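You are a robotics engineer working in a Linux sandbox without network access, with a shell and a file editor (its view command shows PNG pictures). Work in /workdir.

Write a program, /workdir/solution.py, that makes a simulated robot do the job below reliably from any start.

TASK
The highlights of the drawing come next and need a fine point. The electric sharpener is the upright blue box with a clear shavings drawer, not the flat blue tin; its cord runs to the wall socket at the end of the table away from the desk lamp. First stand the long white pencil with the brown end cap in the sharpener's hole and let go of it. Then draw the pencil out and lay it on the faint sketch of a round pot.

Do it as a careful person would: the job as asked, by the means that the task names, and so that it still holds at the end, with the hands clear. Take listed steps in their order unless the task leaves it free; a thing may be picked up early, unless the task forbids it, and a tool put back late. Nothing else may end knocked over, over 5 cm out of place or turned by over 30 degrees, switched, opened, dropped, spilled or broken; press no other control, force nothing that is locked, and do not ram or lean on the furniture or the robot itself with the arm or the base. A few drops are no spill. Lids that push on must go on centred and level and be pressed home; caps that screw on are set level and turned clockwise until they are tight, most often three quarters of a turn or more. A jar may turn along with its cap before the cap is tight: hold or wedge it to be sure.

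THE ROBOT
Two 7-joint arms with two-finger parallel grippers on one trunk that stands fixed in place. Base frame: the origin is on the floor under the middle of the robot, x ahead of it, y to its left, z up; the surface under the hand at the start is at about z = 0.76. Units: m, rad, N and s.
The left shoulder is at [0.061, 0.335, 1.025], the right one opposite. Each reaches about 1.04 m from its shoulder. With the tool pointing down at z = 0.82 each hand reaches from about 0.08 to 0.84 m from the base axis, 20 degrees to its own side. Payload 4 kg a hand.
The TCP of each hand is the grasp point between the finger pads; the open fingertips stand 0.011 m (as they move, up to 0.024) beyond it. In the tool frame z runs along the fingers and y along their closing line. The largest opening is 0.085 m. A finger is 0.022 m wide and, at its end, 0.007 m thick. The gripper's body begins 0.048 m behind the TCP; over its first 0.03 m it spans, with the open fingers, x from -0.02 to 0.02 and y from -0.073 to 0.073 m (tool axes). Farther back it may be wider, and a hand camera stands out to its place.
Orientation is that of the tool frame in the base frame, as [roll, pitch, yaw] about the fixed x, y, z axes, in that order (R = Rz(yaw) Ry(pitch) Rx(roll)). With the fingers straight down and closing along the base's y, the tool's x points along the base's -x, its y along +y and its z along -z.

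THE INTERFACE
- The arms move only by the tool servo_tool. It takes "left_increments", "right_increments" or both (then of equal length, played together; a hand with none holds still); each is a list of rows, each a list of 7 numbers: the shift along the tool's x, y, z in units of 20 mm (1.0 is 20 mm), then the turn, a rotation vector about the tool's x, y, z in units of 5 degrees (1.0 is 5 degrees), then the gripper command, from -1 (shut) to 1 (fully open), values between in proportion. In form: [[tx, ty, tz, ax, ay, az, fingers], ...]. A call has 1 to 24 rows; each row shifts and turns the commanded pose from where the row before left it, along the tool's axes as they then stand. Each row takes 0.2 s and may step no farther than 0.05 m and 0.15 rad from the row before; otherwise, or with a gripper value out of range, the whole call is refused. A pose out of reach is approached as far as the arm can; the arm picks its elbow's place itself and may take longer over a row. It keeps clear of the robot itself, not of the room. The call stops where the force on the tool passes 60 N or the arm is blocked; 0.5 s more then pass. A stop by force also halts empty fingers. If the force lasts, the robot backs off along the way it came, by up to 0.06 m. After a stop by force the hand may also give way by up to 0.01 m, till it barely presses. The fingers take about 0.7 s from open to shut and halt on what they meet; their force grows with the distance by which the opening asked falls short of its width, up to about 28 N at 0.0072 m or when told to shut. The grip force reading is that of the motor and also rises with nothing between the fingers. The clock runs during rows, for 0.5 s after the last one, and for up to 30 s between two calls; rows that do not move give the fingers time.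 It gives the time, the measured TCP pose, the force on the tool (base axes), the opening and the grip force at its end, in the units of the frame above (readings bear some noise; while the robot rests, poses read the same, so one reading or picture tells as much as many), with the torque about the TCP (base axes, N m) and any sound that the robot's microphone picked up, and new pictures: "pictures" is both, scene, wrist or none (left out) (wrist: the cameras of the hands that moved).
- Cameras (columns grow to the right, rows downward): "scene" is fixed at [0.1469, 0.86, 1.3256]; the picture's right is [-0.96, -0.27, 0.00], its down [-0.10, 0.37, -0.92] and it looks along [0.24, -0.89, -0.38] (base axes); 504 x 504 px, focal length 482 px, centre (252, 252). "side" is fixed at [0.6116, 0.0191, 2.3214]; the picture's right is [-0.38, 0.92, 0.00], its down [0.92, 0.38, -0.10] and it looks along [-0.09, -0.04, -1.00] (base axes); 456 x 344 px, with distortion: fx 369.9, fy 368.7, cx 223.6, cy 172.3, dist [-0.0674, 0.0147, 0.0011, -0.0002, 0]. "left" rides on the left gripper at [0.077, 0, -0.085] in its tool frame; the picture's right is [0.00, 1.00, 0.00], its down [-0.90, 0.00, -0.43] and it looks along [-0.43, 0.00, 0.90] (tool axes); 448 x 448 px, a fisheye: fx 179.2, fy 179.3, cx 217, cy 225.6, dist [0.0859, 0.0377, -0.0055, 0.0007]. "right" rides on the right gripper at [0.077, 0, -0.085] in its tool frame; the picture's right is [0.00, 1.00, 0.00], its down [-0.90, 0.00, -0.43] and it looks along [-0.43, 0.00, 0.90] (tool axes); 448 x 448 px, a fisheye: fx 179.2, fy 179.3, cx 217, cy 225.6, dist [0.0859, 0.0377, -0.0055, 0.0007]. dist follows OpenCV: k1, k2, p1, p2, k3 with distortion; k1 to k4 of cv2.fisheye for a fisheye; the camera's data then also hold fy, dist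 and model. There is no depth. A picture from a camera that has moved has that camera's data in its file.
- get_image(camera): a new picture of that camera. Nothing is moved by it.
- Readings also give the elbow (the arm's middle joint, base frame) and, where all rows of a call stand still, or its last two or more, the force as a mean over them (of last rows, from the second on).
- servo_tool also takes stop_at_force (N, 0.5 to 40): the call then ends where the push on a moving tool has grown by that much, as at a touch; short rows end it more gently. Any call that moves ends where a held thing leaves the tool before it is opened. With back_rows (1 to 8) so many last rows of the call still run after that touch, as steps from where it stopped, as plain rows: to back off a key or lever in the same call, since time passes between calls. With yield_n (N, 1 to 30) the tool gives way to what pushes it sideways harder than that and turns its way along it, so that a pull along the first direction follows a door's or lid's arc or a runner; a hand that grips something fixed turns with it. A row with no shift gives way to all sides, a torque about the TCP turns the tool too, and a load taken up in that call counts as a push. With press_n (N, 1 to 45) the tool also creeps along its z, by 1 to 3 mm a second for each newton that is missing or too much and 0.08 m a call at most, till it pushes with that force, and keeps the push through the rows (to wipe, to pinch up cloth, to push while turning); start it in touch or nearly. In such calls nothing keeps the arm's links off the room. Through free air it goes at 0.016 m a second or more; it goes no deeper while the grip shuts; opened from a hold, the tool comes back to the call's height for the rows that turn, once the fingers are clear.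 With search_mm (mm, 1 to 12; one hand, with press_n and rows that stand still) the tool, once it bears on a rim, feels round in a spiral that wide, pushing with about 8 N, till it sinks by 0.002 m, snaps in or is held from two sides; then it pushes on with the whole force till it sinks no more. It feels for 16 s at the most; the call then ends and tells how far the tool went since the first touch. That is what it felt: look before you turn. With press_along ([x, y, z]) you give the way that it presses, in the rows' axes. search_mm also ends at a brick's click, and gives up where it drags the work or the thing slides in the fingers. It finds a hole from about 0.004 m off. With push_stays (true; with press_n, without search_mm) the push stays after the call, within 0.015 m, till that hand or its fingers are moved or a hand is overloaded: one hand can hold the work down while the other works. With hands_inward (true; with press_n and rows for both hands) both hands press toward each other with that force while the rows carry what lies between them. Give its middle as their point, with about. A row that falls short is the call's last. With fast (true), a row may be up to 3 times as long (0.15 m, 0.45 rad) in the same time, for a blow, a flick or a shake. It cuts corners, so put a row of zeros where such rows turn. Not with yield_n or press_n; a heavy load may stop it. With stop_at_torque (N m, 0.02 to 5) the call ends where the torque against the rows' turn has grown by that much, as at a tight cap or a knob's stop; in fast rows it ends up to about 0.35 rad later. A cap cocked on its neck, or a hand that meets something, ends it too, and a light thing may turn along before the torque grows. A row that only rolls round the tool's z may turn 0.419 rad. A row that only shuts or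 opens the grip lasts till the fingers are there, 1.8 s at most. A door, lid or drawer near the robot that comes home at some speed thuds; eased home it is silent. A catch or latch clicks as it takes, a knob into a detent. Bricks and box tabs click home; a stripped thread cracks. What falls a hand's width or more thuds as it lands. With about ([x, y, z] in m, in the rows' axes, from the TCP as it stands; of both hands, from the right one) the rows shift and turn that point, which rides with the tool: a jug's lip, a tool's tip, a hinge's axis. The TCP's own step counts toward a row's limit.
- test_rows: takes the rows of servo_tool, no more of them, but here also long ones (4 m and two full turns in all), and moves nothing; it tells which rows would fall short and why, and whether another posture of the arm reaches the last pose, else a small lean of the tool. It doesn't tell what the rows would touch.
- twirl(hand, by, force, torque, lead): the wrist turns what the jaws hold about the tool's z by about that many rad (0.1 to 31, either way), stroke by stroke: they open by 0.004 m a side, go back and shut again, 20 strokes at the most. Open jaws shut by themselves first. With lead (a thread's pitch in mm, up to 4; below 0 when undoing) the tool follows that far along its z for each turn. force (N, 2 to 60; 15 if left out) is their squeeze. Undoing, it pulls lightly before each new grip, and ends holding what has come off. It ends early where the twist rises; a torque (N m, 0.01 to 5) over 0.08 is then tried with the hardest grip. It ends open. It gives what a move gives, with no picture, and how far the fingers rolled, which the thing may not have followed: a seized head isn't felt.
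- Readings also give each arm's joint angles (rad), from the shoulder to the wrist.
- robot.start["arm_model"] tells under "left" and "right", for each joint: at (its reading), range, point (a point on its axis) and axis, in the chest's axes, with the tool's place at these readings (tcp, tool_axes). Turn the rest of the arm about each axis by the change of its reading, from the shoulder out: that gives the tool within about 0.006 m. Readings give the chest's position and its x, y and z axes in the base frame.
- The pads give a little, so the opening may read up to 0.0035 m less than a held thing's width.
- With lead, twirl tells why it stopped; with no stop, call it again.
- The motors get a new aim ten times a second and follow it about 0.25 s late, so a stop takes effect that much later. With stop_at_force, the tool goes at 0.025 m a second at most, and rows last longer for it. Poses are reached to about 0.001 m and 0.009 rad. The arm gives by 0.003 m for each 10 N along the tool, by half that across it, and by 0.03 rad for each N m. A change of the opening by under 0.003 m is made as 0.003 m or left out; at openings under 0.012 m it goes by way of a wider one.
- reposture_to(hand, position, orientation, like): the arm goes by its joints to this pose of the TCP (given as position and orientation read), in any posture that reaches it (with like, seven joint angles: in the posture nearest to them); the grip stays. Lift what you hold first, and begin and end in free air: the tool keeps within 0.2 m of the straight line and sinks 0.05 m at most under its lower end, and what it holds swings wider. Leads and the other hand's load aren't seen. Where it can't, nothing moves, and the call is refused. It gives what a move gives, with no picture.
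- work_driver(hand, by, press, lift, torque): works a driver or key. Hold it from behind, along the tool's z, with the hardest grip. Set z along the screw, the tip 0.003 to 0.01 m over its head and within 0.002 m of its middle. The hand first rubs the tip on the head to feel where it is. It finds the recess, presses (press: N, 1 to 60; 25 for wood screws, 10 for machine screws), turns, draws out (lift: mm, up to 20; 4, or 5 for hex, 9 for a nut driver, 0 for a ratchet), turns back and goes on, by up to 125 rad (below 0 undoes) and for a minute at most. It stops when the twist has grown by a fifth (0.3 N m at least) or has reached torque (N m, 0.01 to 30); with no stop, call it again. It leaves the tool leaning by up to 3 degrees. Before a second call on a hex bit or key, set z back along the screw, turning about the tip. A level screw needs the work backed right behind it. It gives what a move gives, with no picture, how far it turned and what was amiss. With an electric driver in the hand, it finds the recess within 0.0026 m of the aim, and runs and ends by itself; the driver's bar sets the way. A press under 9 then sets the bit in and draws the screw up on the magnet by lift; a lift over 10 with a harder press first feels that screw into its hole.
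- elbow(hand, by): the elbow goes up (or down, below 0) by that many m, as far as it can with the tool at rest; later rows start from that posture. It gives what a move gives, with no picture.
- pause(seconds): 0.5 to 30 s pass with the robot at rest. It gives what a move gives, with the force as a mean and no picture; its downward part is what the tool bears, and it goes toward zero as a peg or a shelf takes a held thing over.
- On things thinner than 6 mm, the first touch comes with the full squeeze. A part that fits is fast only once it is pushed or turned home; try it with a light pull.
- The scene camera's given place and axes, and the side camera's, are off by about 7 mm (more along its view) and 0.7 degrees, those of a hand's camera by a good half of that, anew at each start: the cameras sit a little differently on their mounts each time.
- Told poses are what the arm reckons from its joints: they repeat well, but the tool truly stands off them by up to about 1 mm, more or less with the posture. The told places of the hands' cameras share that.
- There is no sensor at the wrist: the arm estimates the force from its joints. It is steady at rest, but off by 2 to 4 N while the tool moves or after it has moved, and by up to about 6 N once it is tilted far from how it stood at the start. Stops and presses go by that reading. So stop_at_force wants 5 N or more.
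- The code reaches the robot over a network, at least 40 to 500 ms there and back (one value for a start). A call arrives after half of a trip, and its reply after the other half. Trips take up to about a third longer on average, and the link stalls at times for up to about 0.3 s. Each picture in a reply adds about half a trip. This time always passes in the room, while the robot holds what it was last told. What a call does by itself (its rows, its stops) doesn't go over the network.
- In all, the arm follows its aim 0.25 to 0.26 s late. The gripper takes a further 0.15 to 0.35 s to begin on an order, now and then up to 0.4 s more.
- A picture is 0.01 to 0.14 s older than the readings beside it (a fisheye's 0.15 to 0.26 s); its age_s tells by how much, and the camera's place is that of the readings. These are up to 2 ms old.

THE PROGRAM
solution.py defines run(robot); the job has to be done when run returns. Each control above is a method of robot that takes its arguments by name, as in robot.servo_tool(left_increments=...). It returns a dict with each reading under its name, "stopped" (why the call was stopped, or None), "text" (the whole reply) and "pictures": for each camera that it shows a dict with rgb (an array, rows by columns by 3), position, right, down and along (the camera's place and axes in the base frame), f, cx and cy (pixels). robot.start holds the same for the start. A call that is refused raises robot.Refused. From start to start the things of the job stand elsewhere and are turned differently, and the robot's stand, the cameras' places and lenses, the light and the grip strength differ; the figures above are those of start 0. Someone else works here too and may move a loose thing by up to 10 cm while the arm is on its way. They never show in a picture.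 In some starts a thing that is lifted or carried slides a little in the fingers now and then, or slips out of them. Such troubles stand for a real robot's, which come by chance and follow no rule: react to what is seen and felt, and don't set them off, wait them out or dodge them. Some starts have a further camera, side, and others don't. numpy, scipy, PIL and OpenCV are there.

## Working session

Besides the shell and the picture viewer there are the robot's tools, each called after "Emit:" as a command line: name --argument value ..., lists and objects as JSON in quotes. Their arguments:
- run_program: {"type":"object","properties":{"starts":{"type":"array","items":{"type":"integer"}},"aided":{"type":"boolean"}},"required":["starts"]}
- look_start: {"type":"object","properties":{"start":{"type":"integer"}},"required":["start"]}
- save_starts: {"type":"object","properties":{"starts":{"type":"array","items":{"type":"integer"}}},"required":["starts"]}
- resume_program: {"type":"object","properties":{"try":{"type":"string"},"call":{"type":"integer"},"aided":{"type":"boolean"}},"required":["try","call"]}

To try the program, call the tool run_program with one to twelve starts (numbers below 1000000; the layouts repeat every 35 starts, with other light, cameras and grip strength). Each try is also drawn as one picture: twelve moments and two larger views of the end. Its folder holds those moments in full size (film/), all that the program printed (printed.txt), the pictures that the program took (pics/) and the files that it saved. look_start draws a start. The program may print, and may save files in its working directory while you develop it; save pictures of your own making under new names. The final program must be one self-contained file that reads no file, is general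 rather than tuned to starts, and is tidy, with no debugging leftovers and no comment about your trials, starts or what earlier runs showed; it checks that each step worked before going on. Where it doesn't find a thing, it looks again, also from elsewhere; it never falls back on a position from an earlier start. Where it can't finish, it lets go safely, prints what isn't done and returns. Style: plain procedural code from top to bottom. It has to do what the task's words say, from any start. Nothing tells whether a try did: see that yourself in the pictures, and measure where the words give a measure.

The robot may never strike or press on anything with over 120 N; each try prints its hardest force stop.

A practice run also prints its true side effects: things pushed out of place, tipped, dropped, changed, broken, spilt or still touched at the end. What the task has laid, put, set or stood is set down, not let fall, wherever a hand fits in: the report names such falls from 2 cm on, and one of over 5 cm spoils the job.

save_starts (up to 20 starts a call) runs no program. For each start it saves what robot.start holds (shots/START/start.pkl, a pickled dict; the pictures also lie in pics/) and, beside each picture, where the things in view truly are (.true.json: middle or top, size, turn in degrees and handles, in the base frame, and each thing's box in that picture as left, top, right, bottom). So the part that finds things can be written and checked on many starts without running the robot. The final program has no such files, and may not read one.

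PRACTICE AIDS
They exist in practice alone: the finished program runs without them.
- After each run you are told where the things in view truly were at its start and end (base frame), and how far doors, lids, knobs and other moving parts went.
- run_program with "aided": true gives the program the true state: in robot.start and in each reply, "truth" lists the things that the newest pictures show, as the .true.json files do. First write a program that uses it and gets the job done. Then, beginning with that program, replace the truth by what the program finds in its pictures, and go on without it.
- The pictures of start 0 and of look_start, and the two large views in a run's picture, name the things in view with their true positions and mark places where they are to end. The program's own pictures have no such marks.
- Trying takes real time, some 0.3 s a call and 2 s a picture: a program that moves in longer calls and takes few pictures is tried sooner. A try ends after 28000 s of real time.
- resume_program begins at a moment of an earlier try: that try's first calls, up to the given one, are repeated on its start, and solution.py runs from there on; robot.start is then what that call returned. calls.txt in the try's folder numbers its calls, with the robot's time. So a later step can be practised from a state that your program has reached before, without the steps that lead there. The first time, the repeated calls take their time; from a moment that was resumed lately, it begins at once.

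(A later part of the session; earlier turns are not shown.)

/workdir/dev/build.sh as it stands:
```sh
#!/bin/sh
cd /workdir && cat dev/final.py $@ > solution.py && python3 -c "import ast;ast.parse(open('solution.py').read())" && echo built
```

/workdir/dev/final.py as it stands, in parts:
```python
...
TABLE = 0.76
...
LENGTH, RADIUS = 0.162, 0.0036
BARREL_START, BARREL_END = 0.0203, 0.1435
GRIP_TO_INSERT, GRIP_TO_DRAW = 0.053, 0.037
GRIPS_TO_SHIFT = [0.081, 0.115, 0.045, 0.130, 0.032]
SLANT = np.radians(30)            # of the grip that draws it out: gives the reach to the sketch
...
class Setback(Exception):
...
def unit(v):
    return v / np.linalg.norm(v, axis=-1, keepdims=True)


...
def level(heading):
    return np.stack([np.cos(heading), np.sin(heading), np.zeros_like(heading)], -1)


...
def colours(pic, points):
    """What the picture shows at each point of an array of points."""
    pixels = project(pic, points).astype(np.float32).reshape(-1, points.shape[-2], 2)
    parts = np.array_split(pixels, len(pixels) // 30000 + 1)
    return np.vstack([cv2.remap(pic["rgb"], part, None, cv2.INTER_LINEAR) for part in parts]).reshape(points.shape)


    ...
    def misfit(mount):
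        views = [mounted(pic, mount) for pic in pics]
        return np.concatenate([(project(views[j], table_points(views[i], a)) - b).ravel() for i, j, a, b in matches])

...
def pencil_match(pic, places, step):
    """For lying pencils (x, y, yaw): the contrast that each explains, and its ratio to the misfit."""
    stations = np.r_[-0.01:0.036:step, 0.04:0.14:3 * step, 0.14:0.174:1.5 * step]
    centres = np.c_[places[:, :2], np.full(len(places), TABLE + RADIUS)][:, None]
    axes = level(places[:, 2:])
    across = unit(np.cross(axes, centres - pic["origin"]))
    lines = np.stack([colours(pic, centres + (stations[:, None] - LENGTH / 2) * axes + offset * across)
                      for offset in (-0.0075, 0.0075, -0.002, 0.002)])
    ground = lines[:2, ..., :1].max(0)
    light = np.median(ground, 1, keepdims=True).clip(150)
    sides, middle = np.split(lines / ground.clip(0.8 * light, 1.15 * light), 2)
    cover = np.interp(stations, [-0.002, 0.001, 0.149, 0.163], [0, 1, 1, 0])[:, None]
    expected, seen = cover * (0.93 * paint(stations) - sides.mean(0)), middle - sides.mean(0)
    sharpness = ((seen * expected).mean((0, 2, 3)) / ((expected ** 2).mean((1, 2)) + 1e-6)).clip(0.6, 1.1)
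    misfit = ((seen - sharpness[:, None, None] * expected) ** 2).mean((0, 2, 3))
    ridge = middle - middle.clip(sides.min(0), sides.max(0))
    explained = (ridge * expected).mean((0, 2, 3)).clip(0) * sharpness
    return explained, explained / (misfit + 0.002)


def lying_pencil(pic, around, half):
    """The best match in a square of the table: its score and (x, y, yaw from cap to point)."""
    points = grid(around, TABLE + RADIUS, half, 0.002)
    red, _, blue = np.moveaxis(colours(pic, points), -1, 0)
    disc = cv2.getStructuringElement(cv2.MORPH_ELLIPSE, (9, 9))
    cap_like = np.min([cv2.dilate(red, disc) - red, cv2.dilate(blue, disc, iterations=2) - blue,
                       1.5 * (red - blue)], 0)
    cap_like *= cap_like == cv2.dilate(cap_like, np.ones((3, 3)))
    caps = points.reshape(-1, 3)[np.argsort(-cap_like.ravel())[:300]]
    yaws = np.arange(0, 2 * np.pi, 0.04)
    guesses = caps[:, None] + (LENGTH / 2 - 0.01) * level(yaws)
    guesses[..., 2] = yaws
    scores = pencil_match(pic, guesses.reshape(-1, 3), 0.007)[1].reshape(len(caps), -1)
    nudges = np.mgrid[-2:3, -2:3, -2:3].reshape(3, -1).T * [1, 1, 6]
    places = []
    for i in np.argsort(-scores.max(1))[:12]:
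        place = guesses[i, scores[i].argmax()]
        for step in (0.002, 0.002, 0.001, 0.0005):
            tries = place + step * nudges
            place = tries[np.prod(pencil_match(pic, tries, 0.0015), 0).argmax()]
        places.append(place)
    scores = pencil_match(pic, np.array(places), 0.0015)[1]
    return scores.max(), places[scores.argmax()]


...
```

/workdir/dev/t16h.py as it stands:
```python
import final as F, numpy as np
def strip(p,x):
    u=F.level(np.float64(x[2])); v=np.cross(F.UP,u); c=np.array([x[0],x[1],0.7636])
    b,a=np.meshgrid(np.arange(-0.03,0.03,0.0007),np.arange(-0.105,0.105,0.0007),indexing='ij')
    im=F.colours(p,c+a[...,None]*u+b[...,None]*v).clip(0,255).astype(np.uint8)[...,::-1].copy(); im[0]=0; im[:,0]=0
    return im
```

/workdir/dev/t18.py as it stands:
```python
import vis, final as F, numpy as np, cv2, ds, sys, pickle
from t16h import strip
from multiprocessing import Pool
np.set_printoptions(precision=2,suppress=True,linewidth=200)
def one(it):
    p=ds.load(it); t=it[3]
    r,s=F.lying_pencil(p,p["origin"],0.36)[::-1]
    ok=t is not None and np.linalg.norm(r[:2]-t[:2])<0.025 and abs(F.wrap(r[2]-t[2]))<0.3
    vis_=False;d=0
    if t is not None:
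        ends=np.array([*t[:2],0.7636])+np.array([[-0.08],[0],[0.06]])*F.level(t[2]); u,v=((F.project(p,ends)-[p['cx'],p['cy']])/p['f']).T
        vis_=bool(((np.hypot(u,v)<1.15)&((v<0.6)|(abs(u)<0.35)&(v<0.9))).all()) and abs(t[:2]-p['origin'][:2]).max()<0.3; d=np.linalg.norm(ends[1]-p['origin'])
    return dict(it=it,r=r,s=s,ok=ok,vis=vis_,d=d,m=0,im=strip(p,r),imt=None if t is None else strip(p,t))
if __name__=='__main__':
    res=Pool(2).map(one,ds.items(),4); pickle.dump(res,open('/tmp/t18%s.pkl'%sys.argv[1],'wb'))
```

```bash
cd /workdir/dev && python3 - <<'E'
s=open('final.py').read()
def rep(a,b):
    global s
    assert s.count(a)==1,(s.count(a),a)
    s=s.replace(a,b)
rep('BARREL_START, BARREL_END = 0.0203, 0.1435\n','CAP_MIDDLE, BARREL_START, BARREL_END = 0.010, 0.0203, 0.1435\n')
rep('''    """For lying pencils (x, y, yaw): the contrast that each explains, and its ratio to the misfit."""''',
    '''    """For lying pencils (the cap's x and y, yaw): the contrast each explains, and its ratio to the misfit."""''')
rep('''    centres = np.c_[places[:, :2], np.full(len(places), TABLE + RADIUS)][:, None]
    axes = level(places[:, 2:])
    across = unit(np.cross(axes, centres - pic["origin"]))
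    lines = np.stack([colours(pic, centres + (stations[:, None] - LENGTH / 2) * axes + offset * across)
''','''    caps = np.c_[places[:, :2], np.full(len(places), TABLE + RADIUS)][:, None]
    axes = level(places[:, 2:])
    across = unit(np.cross(axes, caps - pic["origin"]))
    lines = np.stack([colours(pic, caps + (stations[:, None] - CAP_MIDDLE) * axes + offset * across)
''')
rep('''its score and (x, y, yaw from cap to point)."""''','''its score and (the middle's x and y, yaw from cap to point)."""''')
rep('''    yaws = np.arange(0, 2 * np.pi, 0.04)
    guesses = caps[:, None] + (LENGTH / 2 - 0.01) * level(yaws)
    guesses[..., 2] = yaws
''','''    guesses = np.stack(np.broadcast_arrays(caps[:, :1], caps[:, 1:2], np.arange(0, 2 * np.pi, 0.04)), -1)
''')
rep('''np.mgrid[-2:3, -2:3, -2:3].reshape(3, -1).T * [1, 1, 6]''','''np.mgrid[-2:3, -2:3, -4:5].reshape(3, -1).T * [1, 1, 12]''')
rep('''    return scores.max(), places[scores.argmax()]
''','''    best = places[scores.argmax()]
    return scores.max(), best + (LENGTH / 2 - CAP_MIDDLE) * level(best[2])
''')
rep('GRIPS_TO_SHIFT = [0.081, 0.115, 0.045, 0.130, 0.032]','GRIPS_TO_SHIFT = [0.081, 0.045, 0.115, 0.032, 0.130]')
open('final.py','w').write(s)
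E
```

```text
(no output)
```

```bash
cd /workdir/dev && cat /tmp/t18old.txt; export OMP_NUM_THREADS=1 && (time python3 t18.py new) > /tmp/t18new.txt 2>&1; cat /tmp/t18new.txt
```

```text
real	16m41.827s
user	25m47.934s
sys	5m44.864s
Still running in the background as job /tmp/bash_jobs.1000/3780f0b5c11e (pid 5853).
```

```bash
cd /workdir/dev; cat /tmp/bash_jobs.1000/3780f0b5c11e/stdout | tail -40; cat /tmp/bash_jobs.1000/3780f0b5c11e/stderr | tail; cat t18r.py; wc -l final.py
```

```text
real	16m41.827s
user	25m47.934s
sys	5m44.864s

real	19m1.469s
user	29m39.056s
sys	6m25.109s
import pickle,numpy as np,cv2,final as F
np.set_printoptions(precision=2,suppress=True,linewidth=200)
res=pickle.load(open('/tmp/t18.pkl','rb'))
T=sorted([x for x in res if x['ok']],key=lambda x:x['s']); Fa=sorted([x for x in res if not x['ok']],key=lambda x:-x['s']); M=[x for x in res if x['vis'] and not x['ok']]
print(len(T),len(Fa),len(M)); ims=[]
for name,L,k in(('true',T[:10],'im'),('false',Fa[:10],'im'),('missed',M[:10],'imt')):
    for x in L: print(name,x['it'][0][2:],x['it'][1],'d%.2f'%x['d'],'%.2f'%x['s'],x['m'], x['r'] if name=='false' else ''); ims.append(x[k])
    while len(ims)%5: ims.append(0*ims[0])
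cv2.imwrite('/workdir/view/z.png',np.vstack([np.hstack(ims[i:i+5]) for i in range(0,len(ims),5)]))
for lo,hi in((0,.14),(.14,.22),(.22,.34),(.34,1)):
    E=np.array([[(x['r'][:2]-x['it'][3][:2])@F.level(x['it'][3][2]+a)[:2]*1000 for a in(0,np.pi/2)]+[np.degrees(F.wrap(x['r'][2]-x['it'][3][2])),x['s']] for x in T if lo<x['d']<=hi])
    if len(E): print(lo,hi,len(E),'mean',E.mean(0),'std',E.std(0),'absmax',abs(E).max(0),'min s %.2f'%E[:,3].min())
759 final.py
```

```bash
cd /workdir/dev; cat final.py
```

```text
"""Stand the white pencil in the electric sharpener, let go, draw it out and lay it on the pot sketch.

The right hand does the job. The left hand watches the sheets, and takes over where the pencil
lies out of the right hand's reach. Lengths are in m, angles in rad, places in the base frame.
"""
from itertools import product
from types import SimpleNamespace

import cv2
import numpy as np
from scipy.ndimage import gaussian_filter1d, minimum_filter1d
from scipy.optimize import least_squares
from scipy.spatial.transform import Rotation

UP = np.array([0.0, 0.0, 1.0])
DOWN = np.pi / 2                  # pitch of a tool that points straight down
TABLE = 0.76

# The gripper, in its tool frame.
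OPEN = 0.085
FINGERTIP = 0.0237                # beyond the TCP, with the fingers nearly shut
PINCH = 0.020                     # where the pencil's axis crosses the tool's z
WRIST = 0.3095                    # behind the TCP
CAMERA = np.array([0.077, 0.0, -0.085])

# The pencil. Places on it count from the end with the cap.
LENGTH, RADIUS = 0.162, 0.0036
CAP_MIDDLE, BARREL_START, BARREL_END = 0.010, 0.0203, 0.1435
GRIP_TO_INSERT, GRIP_TO_DRAW = 0.053, 0.037
GRIPS_TO_SHIFT = [0.081, 0.045, 0.115, 0.032, 0.130]
SLANT = np.radians(30)            # of the grip that draws it out: gives the reach to the sketch
PAINT = np.array([                # place, red, green, blue
    [0.0000, 0.35, 0.30, 0.22], [0.0030, 0.66, 0.54, 0.36], [0.0162, 0.66, 0.54, 0.36],    # cap
    [0.0178, 0.27, 0.25, 0.22], [0.0192, 0.27, 0.25, 0.22],                                # black band
    [0.0215, 1.00, 1.00, 1.00], [0.0350, 1.00, 1.00, 1.00], [0.0400, 0.72, 0.72, 0.72],    # neck, print
    [0.0950, 1.00, 1.00, 1.00], [0.1430, 1.00, 1.00, 1.00],                                # barrel
    [0.1480, 0.88, 0.70, 0.52], [0.1560, 1.00, 1.00, 0.90]])                               # wood, point
FAINT_MATCH, CLEAR_MATCH = 2.3, 3.2

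# The sharpener.
MOUTH_HEIGHT, HOLE_DEPTH = 0.867, 0.042

# Where a hand looks from: x, y towards its own side, z, pitch.
PARK = (0.48, 0.48, 1.08, 1.25)
TABLE_VIEWS = [(0.36, 0.10, 1.02, DOWN), (0.40, 0.33, 1.00, DOWN), (0.56, 0.03, 1.00, DOWN),
               (0.60, 0.30, 1.00, DOWN), (0.76, 0.30, 1.05, 1.1), (0.72, 0.02, 1.02, 1.1)]
SHARPENER_VIEWS = [(0.64, 0.24, 1.00, 0.8), (0.66, 0.40, 1.02, 0.8), (0.66, 0.06, 1.02, 0.8)]
SHEET_VIEWS = [PARK, (0.55, 0.28, 1.10, 1.3), (0.58, 0.36, 1.00, 1.1)]


class Setback(Exception):
    """A step did not work out."""


# ---------------------------------------------------------------- geometry

def unit(v):
    return v / np.linalg.norm(v, axis=-1, keepdims=True)


def wrap(angle):
    return (angle + np.pi) % (2 * np.pi) - np.pi


def level(heading):
    return np.stack([np.cos(heading), np.sin(heading), np.zeros_like(heading)], -1)


def tool(heading, pitch):
    """Axes of a tool that points along the heading, pitched down, its fingers side by side."""
    z = level(heading) * np.cos(pitch) - UP * np.sin(pitch)
    x = level(heading) * np.sin(pitch) + UP * np.cos(pitch)
    return np.column_stack([x, np.cross(z, x), z])


def heading_of(axes):
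    return np.arctan2(axes[0, 1], -axes[1, 1])


def bearing(hand, point):
    return np.arctan2(point[1] - hand.shoulder[1], point[0] - hand.shoulder[0])


def grid(centre, z, half, step):
    """A level square of points round the centre."""
    ticks = np.arange(-round(half / step), round(half / step) + 1) * step
    return np.stack(np.broadcast_arrays(centre[0] + ticks[:, None], centre[1] + ticks, z), -1)


def on_table(point, axes):
    """The TCP's place at which the fingertips touch the table and pinch at the point."""
    x, y, _ = point - PINCH * axes[:, 2]
    return np.array([x, y, TABLE - FINGERTIP * axes[2, 2] + 0.011 * abs(axes[2, 0])])


def stretch(hand, position, axes):
    return np.linalg.norm(position - WRIST * axes[:, 2] - hand.shoulder)


def reaches(hand, position, axes):
    """Whether the hand gets there from above, clear of the other shoulder."""
    other_shoulder = hand.shoulder * [1, -1, 1]
    return (stretch(hand, position, axes) > 0.268
            and stretch(hand, position + 0.08 * UP, axes) < 0.715
            and np.linalg.norm((position - other_shoulder)[:2]) > 0.35)


# ---------------------------------------------------------------- motion

def new_hand(robot, name):
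    side = 1 if name == "left" else -1
    hand = SimpleNamespace(robot=robot, name=name, side=side, reading=robot.start, opening=OPEN,
                           shoulder=np.array([0.061, 0.335 * side, 1.025]), mount=None, grip=None)
    hand.aim = pose(hand)
    return hand


def pose(hand):
    return (np.array(hand.reading[hand.name + "_position"]),
            Rotation.from_euler("xyz", hand.reading[hand.name + "_orientation"]).as_matrix())


def holds(hand):
    return hand.opening == 0 and 0.003 < hand.reading[hand.name + "_width"] < 0.011


def play(hand, steps, **stop):
    """Run steps of shift and turn with the present opening, till one of them is stopped."""
    rows = [[*map(float, step), 2 * hand.opening / OPEN - 1] for step in steps]
    for first in range(0, len(rows), 24):
        hand.reading = hand.robot.servo_tool(**{hand.name + "_increments": rows[first:first + 24]}, **stop)
        if hand.reading["stopped"]:
            return


def fingers(hand, opening):
    hand.opening = opening
    play(hand, np.zeros((1, 6)))


def wrist_spin(hand, position, axes):
    """The roll that brings a large change of heading, the way round that the last joint allows."""
    turn = wrap(heading_of(axes) - heading_of(hand.aim[1]))
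    if abs(turn) < 1.0:
        return 0.0
    joints = hand.reading[hand.name + "_joint angles"]
    swing = wrap(bearing(hand, position) - bearing(hand, hand.aim[0]))
    end = -hand.side * (joints[6] + joints[4] * np.cos(joints[5])) + turn - swing
    return end - wrap(end) - turn


def move(hand, position, axes, step=0.04, **stop):
    """Go in a straight line from the last commanded pose, and come to rest."""
    origin, first = hand.aim[0], Rotation.from_matrix(hand.aim[1])
    way, spin = position - origin, wrist_spin(hand, position, axes) * UP
    turn = (first.inv() * Rotation.from_matrix(axes) * Rotation.from_rotvec(-spin)).as_rotvec()
    count = int(max(np.linalg.norm(way) / step, (np.linalg.norm(turn) + abs(spin[2])) / 0.13)) + 1
    shares = np.linspace(0, 1, count + 1)[:, None]
    frames = first * Rotation.from_rotvec(shares * turn) * Rotation.from_rotvec(shares * spin)
    steps = np.hstack([frames[:-1].inv().apply(way / count) / 0.02,
                       (frames[:-1].inv() * frames[1:]).as_rotvec() / np.radians(5)])
    play(hand, np.vstack([steps, np.zeros((2, 6))]), **stop)
    hand.aim = position, axes
    if hand.reading["stopped"] and stop:
        share = np.clip((pose(hand)[0] - origin) @ way / (way @ way), 0, 1)
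        hand.aim = origin + share * way, axes
    elif hand.reading["stopped"]:
        hand.aim = pose(hand)
        raise Setback(hand.reading["stopped"])


def reposture(hand, position, axes):
    """Go by the joints to the pose: with the elbow on top if there is a way, else in any posture."""
    towards = bearing(hand, position)
    plain = [-hand.side * towards, 0.4, 0, 1.5, 0, 1.1, -hand.side * wrap(heading_of(axes) - towards)]
    goal = dict(hand=hand.name, position=position.tolist(),
                orientation=Rotation.from_matrix(axes).as_euler("xyz").tolist())
    try:
        hand.reading = hand.robot.reposture_to(**goal, like=list(map(float, plain)))
    except hand.robot.Refused:
        hand.reading = hand.robot.reposture_to(**goal)
    hand.aim = position, axes
    if hand.reading["stopped"]:
        hand.aim = pose(hand)
        raise Setback(hand.reading["stopped"])


def travel(hand, position, axes):
    """Move through free air and make sure of arriving, with the pencil if one is gripped."""
    move(hand, position, axes)
    reached, turned = pose(hand)
    if np.linalg.norm(reached - position) > 0.006 or Rotation.from_matrix(turned.T @ axes).magnitude() > 0.04:
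        reposture(hand, position, axes)
    if hand.opening == 0 and not holds(hand):
        raise Setback("the pencil slipped out of the fingers")


def view_pose(hand, view):
    x, y, z, pitch = view
    return np.array([x, y * hand.side, z]), tool(0.0, pitch)


def rise(hand, height):
    position, axes = hand.aim
    if position[2] < height:
        move(hand, np.array([*position[:2], height]), axes, step=0.02)


def unwind(hand, view):
    """Take the empty hand to a view, open and in a plain posture."""
    position, axes = view_pose(hand, view)
    if np.linalg.norm(hand.aim[0] - position) < 0.001:
        return
    rise(hand, 0.98)
    hand.opening = OPEN
    try:
        reposture(hand, position, axes)
    except hand.robot.Refused:
        move(hand, position, axes)
    fingers(hand, OPEN)


def touch_table(hand, position, axes):
    """Feel down to where the fingertips should meet the table; tell whether they met anything."""
    move(hand, position + 0.006 * UP, axes, step=0.01, stop_at_force=10)
    for _ in range(2):
        move(hand, position - 0.008 * UP, axes, step=0.001, stop_at_force=5)
        if not hand.reading["stopped"]:
            move(hand, position, axes)
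            return False
        if pose(hand)[0][2] < position[2] + 0.003:
            break
    return True


# ---------------------------------------------------------------- cameras

def mounted(pic, mount):
    """The picture with its camera's place and axes, corrected by the mount's shift and turn."""
    axes = np.column_stack([pic["right"], pic["down"], pic["along"]])
    return dict(pic, rgb=pic["rgb"].astype(np.float32), origin=pic["position"] + axes @ mount[:3],
                axes=axes @ Rotation.from_rotvec(mount[3:]).as_matrix())


def look(hand):
    pic = hand.robot.get_image(camera=hand.name)["pictures"][hand.name]
    return mounted(pic, np.zeros(6) if hand.mount is None else hand.mount)


def fisheye(pic, angle):
    return angle * np.polyval([*pic["dist"][::-1], 1.0], angle ** 2)


def project(pic, points):
    x, y, z = np.moveaxis((points - pic["origin"]) @ pic["axes"], -1, 0)
    off_axis = np.maximum(np.hypot(x, y), 1e-9)
    scale = fisheye(pic, np.minimum(np.arctan2(off_axis, z), 1.6)) / off_axis
    return np.stack([pic["cx"] + pic["f"] * x * scale, pic["cy"] + pic["fy"] * y * scale], -1)


def table_points(pic, pixels):
    x, y = ((pixels - [pic["cx"], pic["cy"]]) / [pic["f"], pic["fy"]]).T
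    off_axis, angles = np.maximum(np.hypot(x, y), 1e-9), np.linspace(0, 1.5, 600)
    angle = np.interp(off_axis, fisheye(pic, angles), angles)
    rays = np.c_[x / off_axis * np.sin(angle), y / off_axis * np.sin(angle), np.cos(angle)] @ pic["axes"].T
    return pic["origin"] + rays * (TABLE - pic["origin"][2]) / rays[:, 2:]


def colours(pic, points):
    """What the picture shows at each point of an array of points."""
    pixels = project(pic, points).astype(np.float32).reshape(-1, points.shape[-2], 2)
    parts = np.array_split(pixels, len(pixels) // 30000 + 1)
    return np.vstack([cv2.remap(pic["rgb"], part, None, cv2.INTER_LINEAR) for part in parts]).reshape(points.shape)


def fit_mount(pics):
    """The camera's shift and turn on its mount that make the views of the table agree."""
    points = grid(pics[0]["origin"], TABLE, 0.36, 0.0015)
    maps, masks = [], []
    for pic in pics:
        grey = np.log(colours(pic, points).mean(-1) + 20)
        maps.append(np.clip(128 + 200 * (grey - cv2.GaussianBlur(grey, (0, 0), 10)), 0, 255).astype(np.uint8))
        u, v = np.moveaxis((project(pic, points) - [pic["cx"], pic["cy"]]) / pic["f"], -1, 0)
        above_fingers = (np.hypot(u, v) < 1.13) & (v < 0.05)
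        masks.append(cv2.erode(above_fingers.astype(np.uint8), np.ones((25, 25)), borderValue=0))
    matches = []
    for i, j in zip(*np.tril_indices(len(pics), -1)):
        corners = cv2.goodFeaturesToTrack(cv2.GaussianBlur(maps[i], (0, 0), 1.5), 80, 0.03, 10,
                                          mask=masks[i] & masks[j], blockSize=9)
        if corners is None:
            continue
        twins, found, _ = cv2.calcOpticalFlowPyrLK(maps[i], maps[j], corners, None, winSize=(21, 21), maxLevel=2)
        pixels = [project(pics[k], points[0, 0] + 0.0015 * np.pad(cells[found > 0][:, ::-1], ((0, 0), (0, 1))))
                  for k, cells in ((i, corners), (j, twins))]
        matches.append((i, j, *pixels))
    if sum(len(match[2]) for match in matches) < 40:
        return None

    def misfit(mount):
        views = [mounted(pic, mount) for pic in pics]
        return np.concatenate([(project(views[j], table_points(views[i], a)) - b).ravel() for i, j, a, b in matches])

    fit = least_squares(misfit, np.zeros(6), loss="soft_l1", f_scale=0.2, x_scale=0.003)
    return fit.x if np.median(abs(fit.fun)) < 0.6 else None


def calibrate(hand):
    """Swing the hand about its camera, over the table, to learn how the camera sits."""
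    if hand.mount is not None:
        return
    for station in ([0.58, 0.17 * hand.side, 1.04], [0.62, 0.26 * hand.side, 1.06]):
        pics = []
        for heading, pitch in ((0.3, DOWN), (1.8, DOWN), (-1.2, DOWN), (0.0, 0.8)):
            axes = tool(-hand.side * heading, pitch)
            travel(hand, station - axes @ CAMERA, axes)
            pics.append(look(hand))
        hand.mount = fit_mount(pics)
        if hand.mount is not None:
            return
    raise Setback(f"the {hand.name} camera could not be calibrated")


# ---------------------------------------------------------------- seeing

def paint(stations):
    return np.stack([np.interp(stations, PAINT[:, 0], channel) for channel in PAINT.T[1:]], -1)


def pencil_match(pic, places, step):
    """For lying pencils (the cap's x and y, yaw): the contrast each explains, and its ratio to the misfit."""
    stations = np.r_[-0.01:0.036:step, 0.04:0.14:3 * step, 0.14:0.174:1.5 * step]
    caps = np.c_[places[:, :2], np.full(len(places), TABLE + RADIUS)][:, None]
    axes = level(places[:, 2:])
    across = unit(np.cross(axes, caps - pic["origin"]))
    lines = np.stack([colours(pic, caps + (stations[:, None] - CAP_MIDDLE) * axes + offset * across)
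                      for offset in (-0.0075, 0.0075, -0.002, 0.002)])
    ground = lines[:2, ..., :1].max(0)
    light = np.median(ground, 1, keepdims=True).clip(150)
    sides, middle = np.split(lines / ground.clip(0.8 * light, 1.15 * light), 2)
    cover = np.interp(stations, [-0.002, 0.001, 0.149, 0.163], [0, 1, 1, 0])[:, None]
    expected, seen = cover * (0.93 * paint(stations) - sides.mean(0)), middle - sides.mean(0)
    sharpness = ((seen * expected).mean((0, 2, 3)) / ((expected ** 2).mean((1, 2)) + 1e-6)).clip(0.6, 1.1)
    misfit = ((seen - sharpness[:, None, None] * expected) ** 2).mean((0, 2, 3))
    ridge = middle - middle.clip(sides.min(0), sides.max(0))
    explained = (ridge * expected).mean((0, 2, 3)).clip(0) * sharpness
    return explained, explained / (misfit + 0.002)
< truncated lines 347-436 >
...es = level(heading + np.linspace(-0.7, 0.7, 9))
    light, dark = colours(pic, mouth + np.array([0.0105, 0.0165])[:, None, None] * spokes).mean(-1)
    return np.sum(light > 1.4 * dark) >= 3


def is_wood(rgb):
    return (rgb[..., 2] < 0.55 * rgb[..., 0]) & (rgb[..., 0] > 80)


def sketch_in(pic):
    """The middle of the A4 sheet on the table whose drawing is faint, not dark or missing, or None."""
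    points = grid([0.65, 0.25], TABLE, 0.65, 0.002)
    rgb = colours(pic, points)
    paper = ((rgb[..., 2] > 0.7 * rgb[..., 0]) & (rgb[..., 2] > 90)).astype(np.uint8)
    paper = cv2.morphologyEx(paper, cv2.MORPH_OPEN, np.ones((5, 5)))
    grey = cv2.GaussianBlur(rgb.mean(-1), (0, 0), 1) + 1
    ink = 1 - grey / cv2.morphologyEx(grey, cv2.MORPH_CLOSE, np.ones((21, 21)))
    sheets = []
    for outline in cv2.findContours(paper, cv2.RETR_EXTERNAL, cv2.CHAIN_APPROX_SIMPLE)[0]:
        middle, size, turn = cv2.minAreaRect(outline)
        if abs(0.002 * np.sort(size) - [0.21, 0.297]).max() > 0.03:
            continue
        boxes = [cv2.boxPoints((middle, np.add(size, margin), turn)).astype(np.int32) for margin in (-16, 4, 16)]
        inside, sheet, outside = (cv2.fillConvexPoly(np.zeros_like(paper), box, 1) > 0 for box in boxes)
        broad, fine = np.percentile(ink[inside], [96, 99])
        if is_wood(rgb[outside & ~sheet]).mean() > 0.5 and broad < 0.19 and fine > 0.042:
            sheets.append((broad, points[round(middle[1]), round(middle[0])]))
    return max(sheets, key=lambda found: found[0])[1] if sheets else None


def bare_spot(pic):
    """The place in easy reach of both hands with the most bare wood round it."""
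    points = grid([0.38, 0.0], TABLE, 0.24, 0.004)
    room = cv2.distanceTransform(is_wood(colours(pic, points)).astype(np.uint8), cv2.DIST_L2, 5)
    in_reach = (abs(points[..., :2] - [0.38, 0.0]) < [0.03, 0.08]).all(-1)
    return points[in_reach][room[in_reach].argmax()]


# ---------------------------------------------------------------- looking about

def pencil_near(hand, place):
    score, pencil = lying_pencil(look(hand), place, 0.14)
    return pencil if score > FAINT_MATCH else None


def find_pencil(right, left):
    """Search the table with one hand after the other; a faint match counts only if none is clear."""
    matches = []
    for hand, other in ((right, left), (left, right)):
        unwind(other, PARK)
        unwind(hand, TABLE_VIEWS[0])
        for view in TABLE_VIEWS:
            travel(hand, *view_pose(hand, view))
            pic = look(hand)
            matches.append(lying_pencil(pic, pic["origin"], 0.36))
            if matches[-1][0] > CLEAR_MATCH:
                return matches[-1][1]
    unwind(left, PARK)
    score, pencil = max(matches, key=lambda match: match[0])
    if score < FAINT_MATCH:
        raise Setback("the pencil was not found")
    return pencil


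def find_sketch(left):
    for view in SHEET_VIEWS:
        unwind(left, view)
        sketch = sketch_in(look(left))
        if sketch is not None:
            break
    unwind(left, PARK)
    if sketch is None:
        raise Setback("the pot sketch was not found")
    return sketch


def sight_mouth(hand, mouth, side):
    """Look for the mouth from close by and a little to one side: its place or None, and the camera's."""
    heading = bearing(hand, mouth)
    travel(hand, mouth + 0.13 * UP - 0.08 * level(heading) + side * level(heading + np.pi / 2), tool(heading, 0.5))
    pic = look(hand)
    seen = mouth_in(pic, mouth, 0.14, 0.001)
    return seen if seen is None else mouth_in(pic, seen, 0.002, 0.0002), pic["origin"]


def measure_mouth(hand, mouth):
    """Fix the mouth by close views from two sides, anew if it is not where it was expected."""
    for _ in range(3):
        sights = [sight_mouth(hand, mouth, side) for side in (-0.08, 0.08)]
        rays = [(seen, unit(seen - eye)) for seen, eye in sights if seen is not None]
        if not rays:
            return None
        expected, mouth = mouth, rays[-1][0]
        agree = len(rays) == 2 and np.linalg.norm(mouth - rays[0][0]) < 0.004
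        if agree and np.linalg.norm(mouth - expected) < 0.02:
            squares = [np.eye(3) - np.outer(ray, ray) for _, ray in rays]
            return np.linalg.solve(sum(squares), sum(square @ seen for square, (seen, _) in zip(squares, rays)))
    return None


def find_mouth(hand):
    for view in SHARPENER_VIEWS:
        travel(hand, *view_pose(hand, view))
        mouth = mouth_in(look(hand), hand.aim[0] + [0.22, 0, 0], 0.32, 0.001)
        mouth = mouth if mouth is None else measure_mouth(hand, mouth)
        if mouth is not None:
            return mouth
    raise Setback("the sharpener's hole was not found")


def find_standing_pencil(hand, mouth):
    """Look at the hole, level and from above, for the pencil standing free in it."""
    heading, pics = bearing(hand, mouth), []
    for back, up, pitch in ((0.07, 0.067, 0.0), (0.04, 0.105, 0.5)):
        travel(hand, mouth - back * level(heading) + up * UP, tool(heading, pitch))
        pics.append(look(hand))
    return standing_pencil(pics, mouth)


# ---------------------------------------------------------------- handling the pencil

def picking_pose(pencil, station, turn, pitch):
    axes = tool(pencil[2] + turn, pitch)
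    return on_table(np.array([*pencil[:2], TABLE]) + (station - LENGTH / 2) * level(pencil[2]), axes), axes


def laying_pose(hand, place, pitch, lead):
    """An easy pose that lays the pencil's middle, which is lead ahead of the pinch, on the place."""
    options = []
    for heading in bearing(hand, place) + np.linspace(-2.8, 2.8, 29):
        axes = tool(heading, pitch)
        position = on_table(place - lead * level(heading), axes)
        if reaches(hand, position, axes):
            effort = abs(stretch(hand, position, axes) - 0.5) + 0.01 * abs(wrap(heading - heading_of(hand.aim[1])))
            options.append((effort, position, axes))
    return min(options, key=lambda option: option[0])[1:] if options else None


def pick_up(hand, pencil, station, turn, pitch):
    """Pinch the lying pencil at the station and lift it, looking again twice on the way down."""
    position, axes = picking_pose(pencil, station, turn, pitch)
    inward = 0.03 if stretch(hand, position, axes) > 0.65 else 0.0
    travel(hand, position + 0.18 * UP + inward * unit(hand.shoulder - position), axes)
    for height, opening, slack in ((0.075, OPEN, 0.025), (0.018, 0.026, 0.006)):
        hand.opening = opening
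        move(hand, position + height * UP, axes, stop_at_force=12)
        seen = pencil_near(hand, pencil)
        if seen is None or np.linalg.norm(seen[:2] - pencil[:2]) > slack:
            raise Setback("the pencil is not where it was seen")
        pencil = seen
        position, axes = picking_pose(pencil, station, turn, pitch)
    move(hand, position + 0.012 * UP, axes)
    touch_table(hand, position, axes)
    if pose(hand)[0][2] > position[2] + 0.011:
        raise Setback("the fingers did not get down to the pencil")
    fingers(hand, 0)
    hand.grip = pitch, (LENGTH / 2 - station) * np.cos(turn)
    if not holds(hand):
        raise Setback("the fingers missed the pencil")
    rise(hand, 0.88)


def set_down(hand, place):
    """Lay the held pencil on the place and let go; give where it is then seen to lie."""
    position, axes = laying_pose(hand, place, *hand.grip)
    travel(hand, np.array([0.48, 0.04 * hand.side, 0.95]), tool(heading_of(axes), DOWN))
    travel(hand, position + 0.08 * UP, axes)
    move(hand, position + 0.025 * UP, axes, step=0.02)
    if not touch_table(hand, position, axes) or pose(hand)[0][2] > position[2] + 0.009:
        raise Setback("there is no clear table under the pencil")
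    move(hand, hand.aim[0] + 0.0025 * UP, axes)
    fingers(hand, 0.026)
    move(hand, position + 0.04 * UP, axes, step=0.01)
    hand.opening = OPEN
    move(hand, position + 0.05 * UP - 0.04 * axes[:, 2], axes)
    return pencil_near(hand, place)


def shift(right, left, pencil, places, attempt):
    """Take the lying pencil to the first of the places within reach; each attempt tries another grip first."""
    for place, station, pitch, (hand, other), turn in product(
            places, np.roll(GRIPS_TO_SHIFT, -attempt), (DOWN, 1.2, 0.9), ((right, left), (left, right)), (np.pi, 0)):
        if (reaches(hand, *picking_pose(pencil, station, turn, pitch))
                and laying_pose(hand, place, pitch, (LENGTH / 2 - station) * np.cos(turn))):
            unwind(other, PARK)
            unwind(hand, TABLE_VIEWS[0])
            calibrate(hand)
            pick_up(hand, pencil, station, turn, pitch)
            return set_down(hand, place)
    raise Setback("the pencil lies out of reach")


def hold_over(hand, target, point, axes):
    """Bring a point of the tool frame to the target, making up for the arm's give."""
    move(hand, target - axes @ point, axes, step=0.005)
    for _ in range(4):
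        position, turned = pose(hand)
        error = target - position - turned @ point
        if np.linalg.norm(error) < 0.001:
            break
        move(hand, hand.aim[0] + 0.7 * error, axes)


def insert(hand, mouth):
    """Lower the held pencil to the hole's floor and let go. After a miss, allow for a crooked grip."""
    travel(hand, np.array([0.44, 0.1 * hand.side, 0.93]), tool(-0.2 * hand.side, DOWN))
    seen, _ = sight_mouth(hand, mouth, 0.08)
    if seen is None or np.linalg.norm((seen - mouth)[:2]) > 0.004:
        raise Setback("the sharpener is not where it was seen")
    heading = bearing(hand, mouth)
    axes = tool(heading, 0.0)
    travel(hand, mouth + 0.028 * UP - axes @ [GRIP_TO_INSERT - LENGTH, 0, PINCH], axes)
    for missed in (False, True):
        along, sideways, tilt = held_pencil(hand) * [1, missed, missed]
        if abs(along + LENGTH - GRIP_TO_INSERT) > 0.015:
            raise Setback("the pencil has slid too far in the fingers")
        axes = tool(heading, tilt)
        hold_over(hand, mouth + 0.007 * UP, np.array([along, sideways, PINCH - tilt * along]), axes)
        over = hand.aim[0]
        floor = over - (0.007 + HOLE_DEPTH) * UP
        move(hand, floor + 0.005 * UP, axes, step=0.002, stop_at_force=6)
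        if pose(hand)[0][2] < floor[2] + 0.008:
            move(hand, floor - 0.009 * UP, axes, step=0.001, stop_at_force=5)
            if abs(pose(hand)[0][2] - floor[2]) < 0.006 and ring_shows(look(hand), mouth, heading + np.pi):
                fingers(hand, OPEN)
                hand.reading = hand.robot.pause(seconds=2)
                return
        move(hand, over, axes, step=0.005)
    raise Setback("the pencil did not go into the hole")


def draw_out(hand, cap, axis):
    """Take the standing pencil with a slanted grip and pull it out along its length."""
    ahead = level(bearing(hand, cap))
    ahead = unit(ahead - axis * (ahead @ axis))
    z = ahead * np.cos(SLANT) + axis * np.sin(SLANT)
    x = ahead * np.sin(SLANT) - axis * np.cos(SLANT)
    axes = np.column_stack([x, np.cross(z, x), z])
    position = cap + GRIP_TO_DRAW * axis - (PINCH - 0.0015) * z
    hand.opening = 0.03
    move(hand, position - 0.03 * z, axes)
    move(hand, position, axes, step=0.01)
    fingers(hand, 0)
    hand.grip = DOWN + SLANT, GRIP_TO_DRAW - LENGTH / 2
    if not holds(hand):
        raise Setback("the fingers missed the standing pencil")
    move(hand, position - (HOLE_DEPTH + 0.03) * axis, axes, step=0.005)
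    travel(hand, np.array([0.6, 0.15 * hand.side, 1.02]), tool(-0.3 * hand.side, 1.2))


def let_go(hand, spot):
    """Put down on the bare spot whatever the hand holds, and get it away; tell whether that worked."""
    for _ in range(3):
        try:
            if holds(hand):
                rise(hand, 1.03)
                set_down(hand, spot)
            elif hand.opening == 0:
                fingers(hand, 0.026)
            unwind(hand, PARK)
            return True
        except (Setback, hand.robot.Refused) as trouble:
            print("Setback:", trouble)
    return False


# ---------------------------------------------------------------- the job

def run(robot):
    left, right = new_hand(robot, "left"), new_hand(robot, "right")
    spot = None                       # bare table, for changing the grip or the hand
    pencil = None                     # where the pencil was last seen lying
    mouth = None                      # the hole, while the pencil may stand in it
    stood = False                     # the pencil has been seen standing free in the hole
    laid = True                       # it was set down where it lies, and did not fall there
    setbacks = 0

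    for _ in range(32):
        try:
            if right.mount is None:
                unwind(left, PARK)
                unwind(right, TABLE_VIEWS[0])
                spot = bare_spot(look(right))
                calibrate(right)
            elif mouth is not None:
                standing = find_standing_pencil(right, mouth) or find_standing_pencil(right, find_mouth(right))
                if standing is None:
                    mouth = None
                    raise Setback("the pencil is not seen standing in the hole")
                stood = True
                draw_out(right, *standing)
                mouth, sketch = None, find_sketch(left)
                pencil, laid = set_down(right, sketch if laying_pose(right, sketch, *right.grip) else spot), True
            elif pencil is None:
                pencil = find_pencil(right, left)
            elif stood:
                unwind(left, PARK)
                unwind(right, PARK)
                sketch = find_sketch(left)
                if laid and np.linalg.norm(pencil[:2] - sketch[:2]) < 0.04:
                    print("Done: the pencil stood in the sharpener and now lies on the pot sketch.")
                    return
                pencil, laid = shift(right, left, pencil, [sketch, spot], setbacks), True
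            elif laid and reaches(right, *picking_pose(pencil, GRIP_TO_INSERT, np.pi, DOWN)):
                unwind(left, PARK)
                unwind(right, TABLE_VIEWS[0])
                hole = find_mouth(right)
                unwind(right, TABLE_VIEWS[0])
                pick_up(right, pencil, GRIP_TO_INSERT, np.pi, DOWN)
                pencil, mouth = None, hole
                insert(right, mouth)
            else:
                pencil, laid = shift(right, left, pencil, [spot], setbacks), True
        except (Setback, robot.Refused) as trouble:
            print("Setback:", trouble)
            pencil, laid, setbacks = None, holds(right) or holds(left), setbacks + 1
            mouth = None if laid else mouth
            if not (let_go(right, spot) and let_go(left, spot)) or setbacks == 8:
                break

    for hand in (right, left):
        let_go(hand, spot)
    print("Not done: the pencil was not laid on the pot sketch"
          + ("." if stood else ", nor seen standing in the sharpener."))
```

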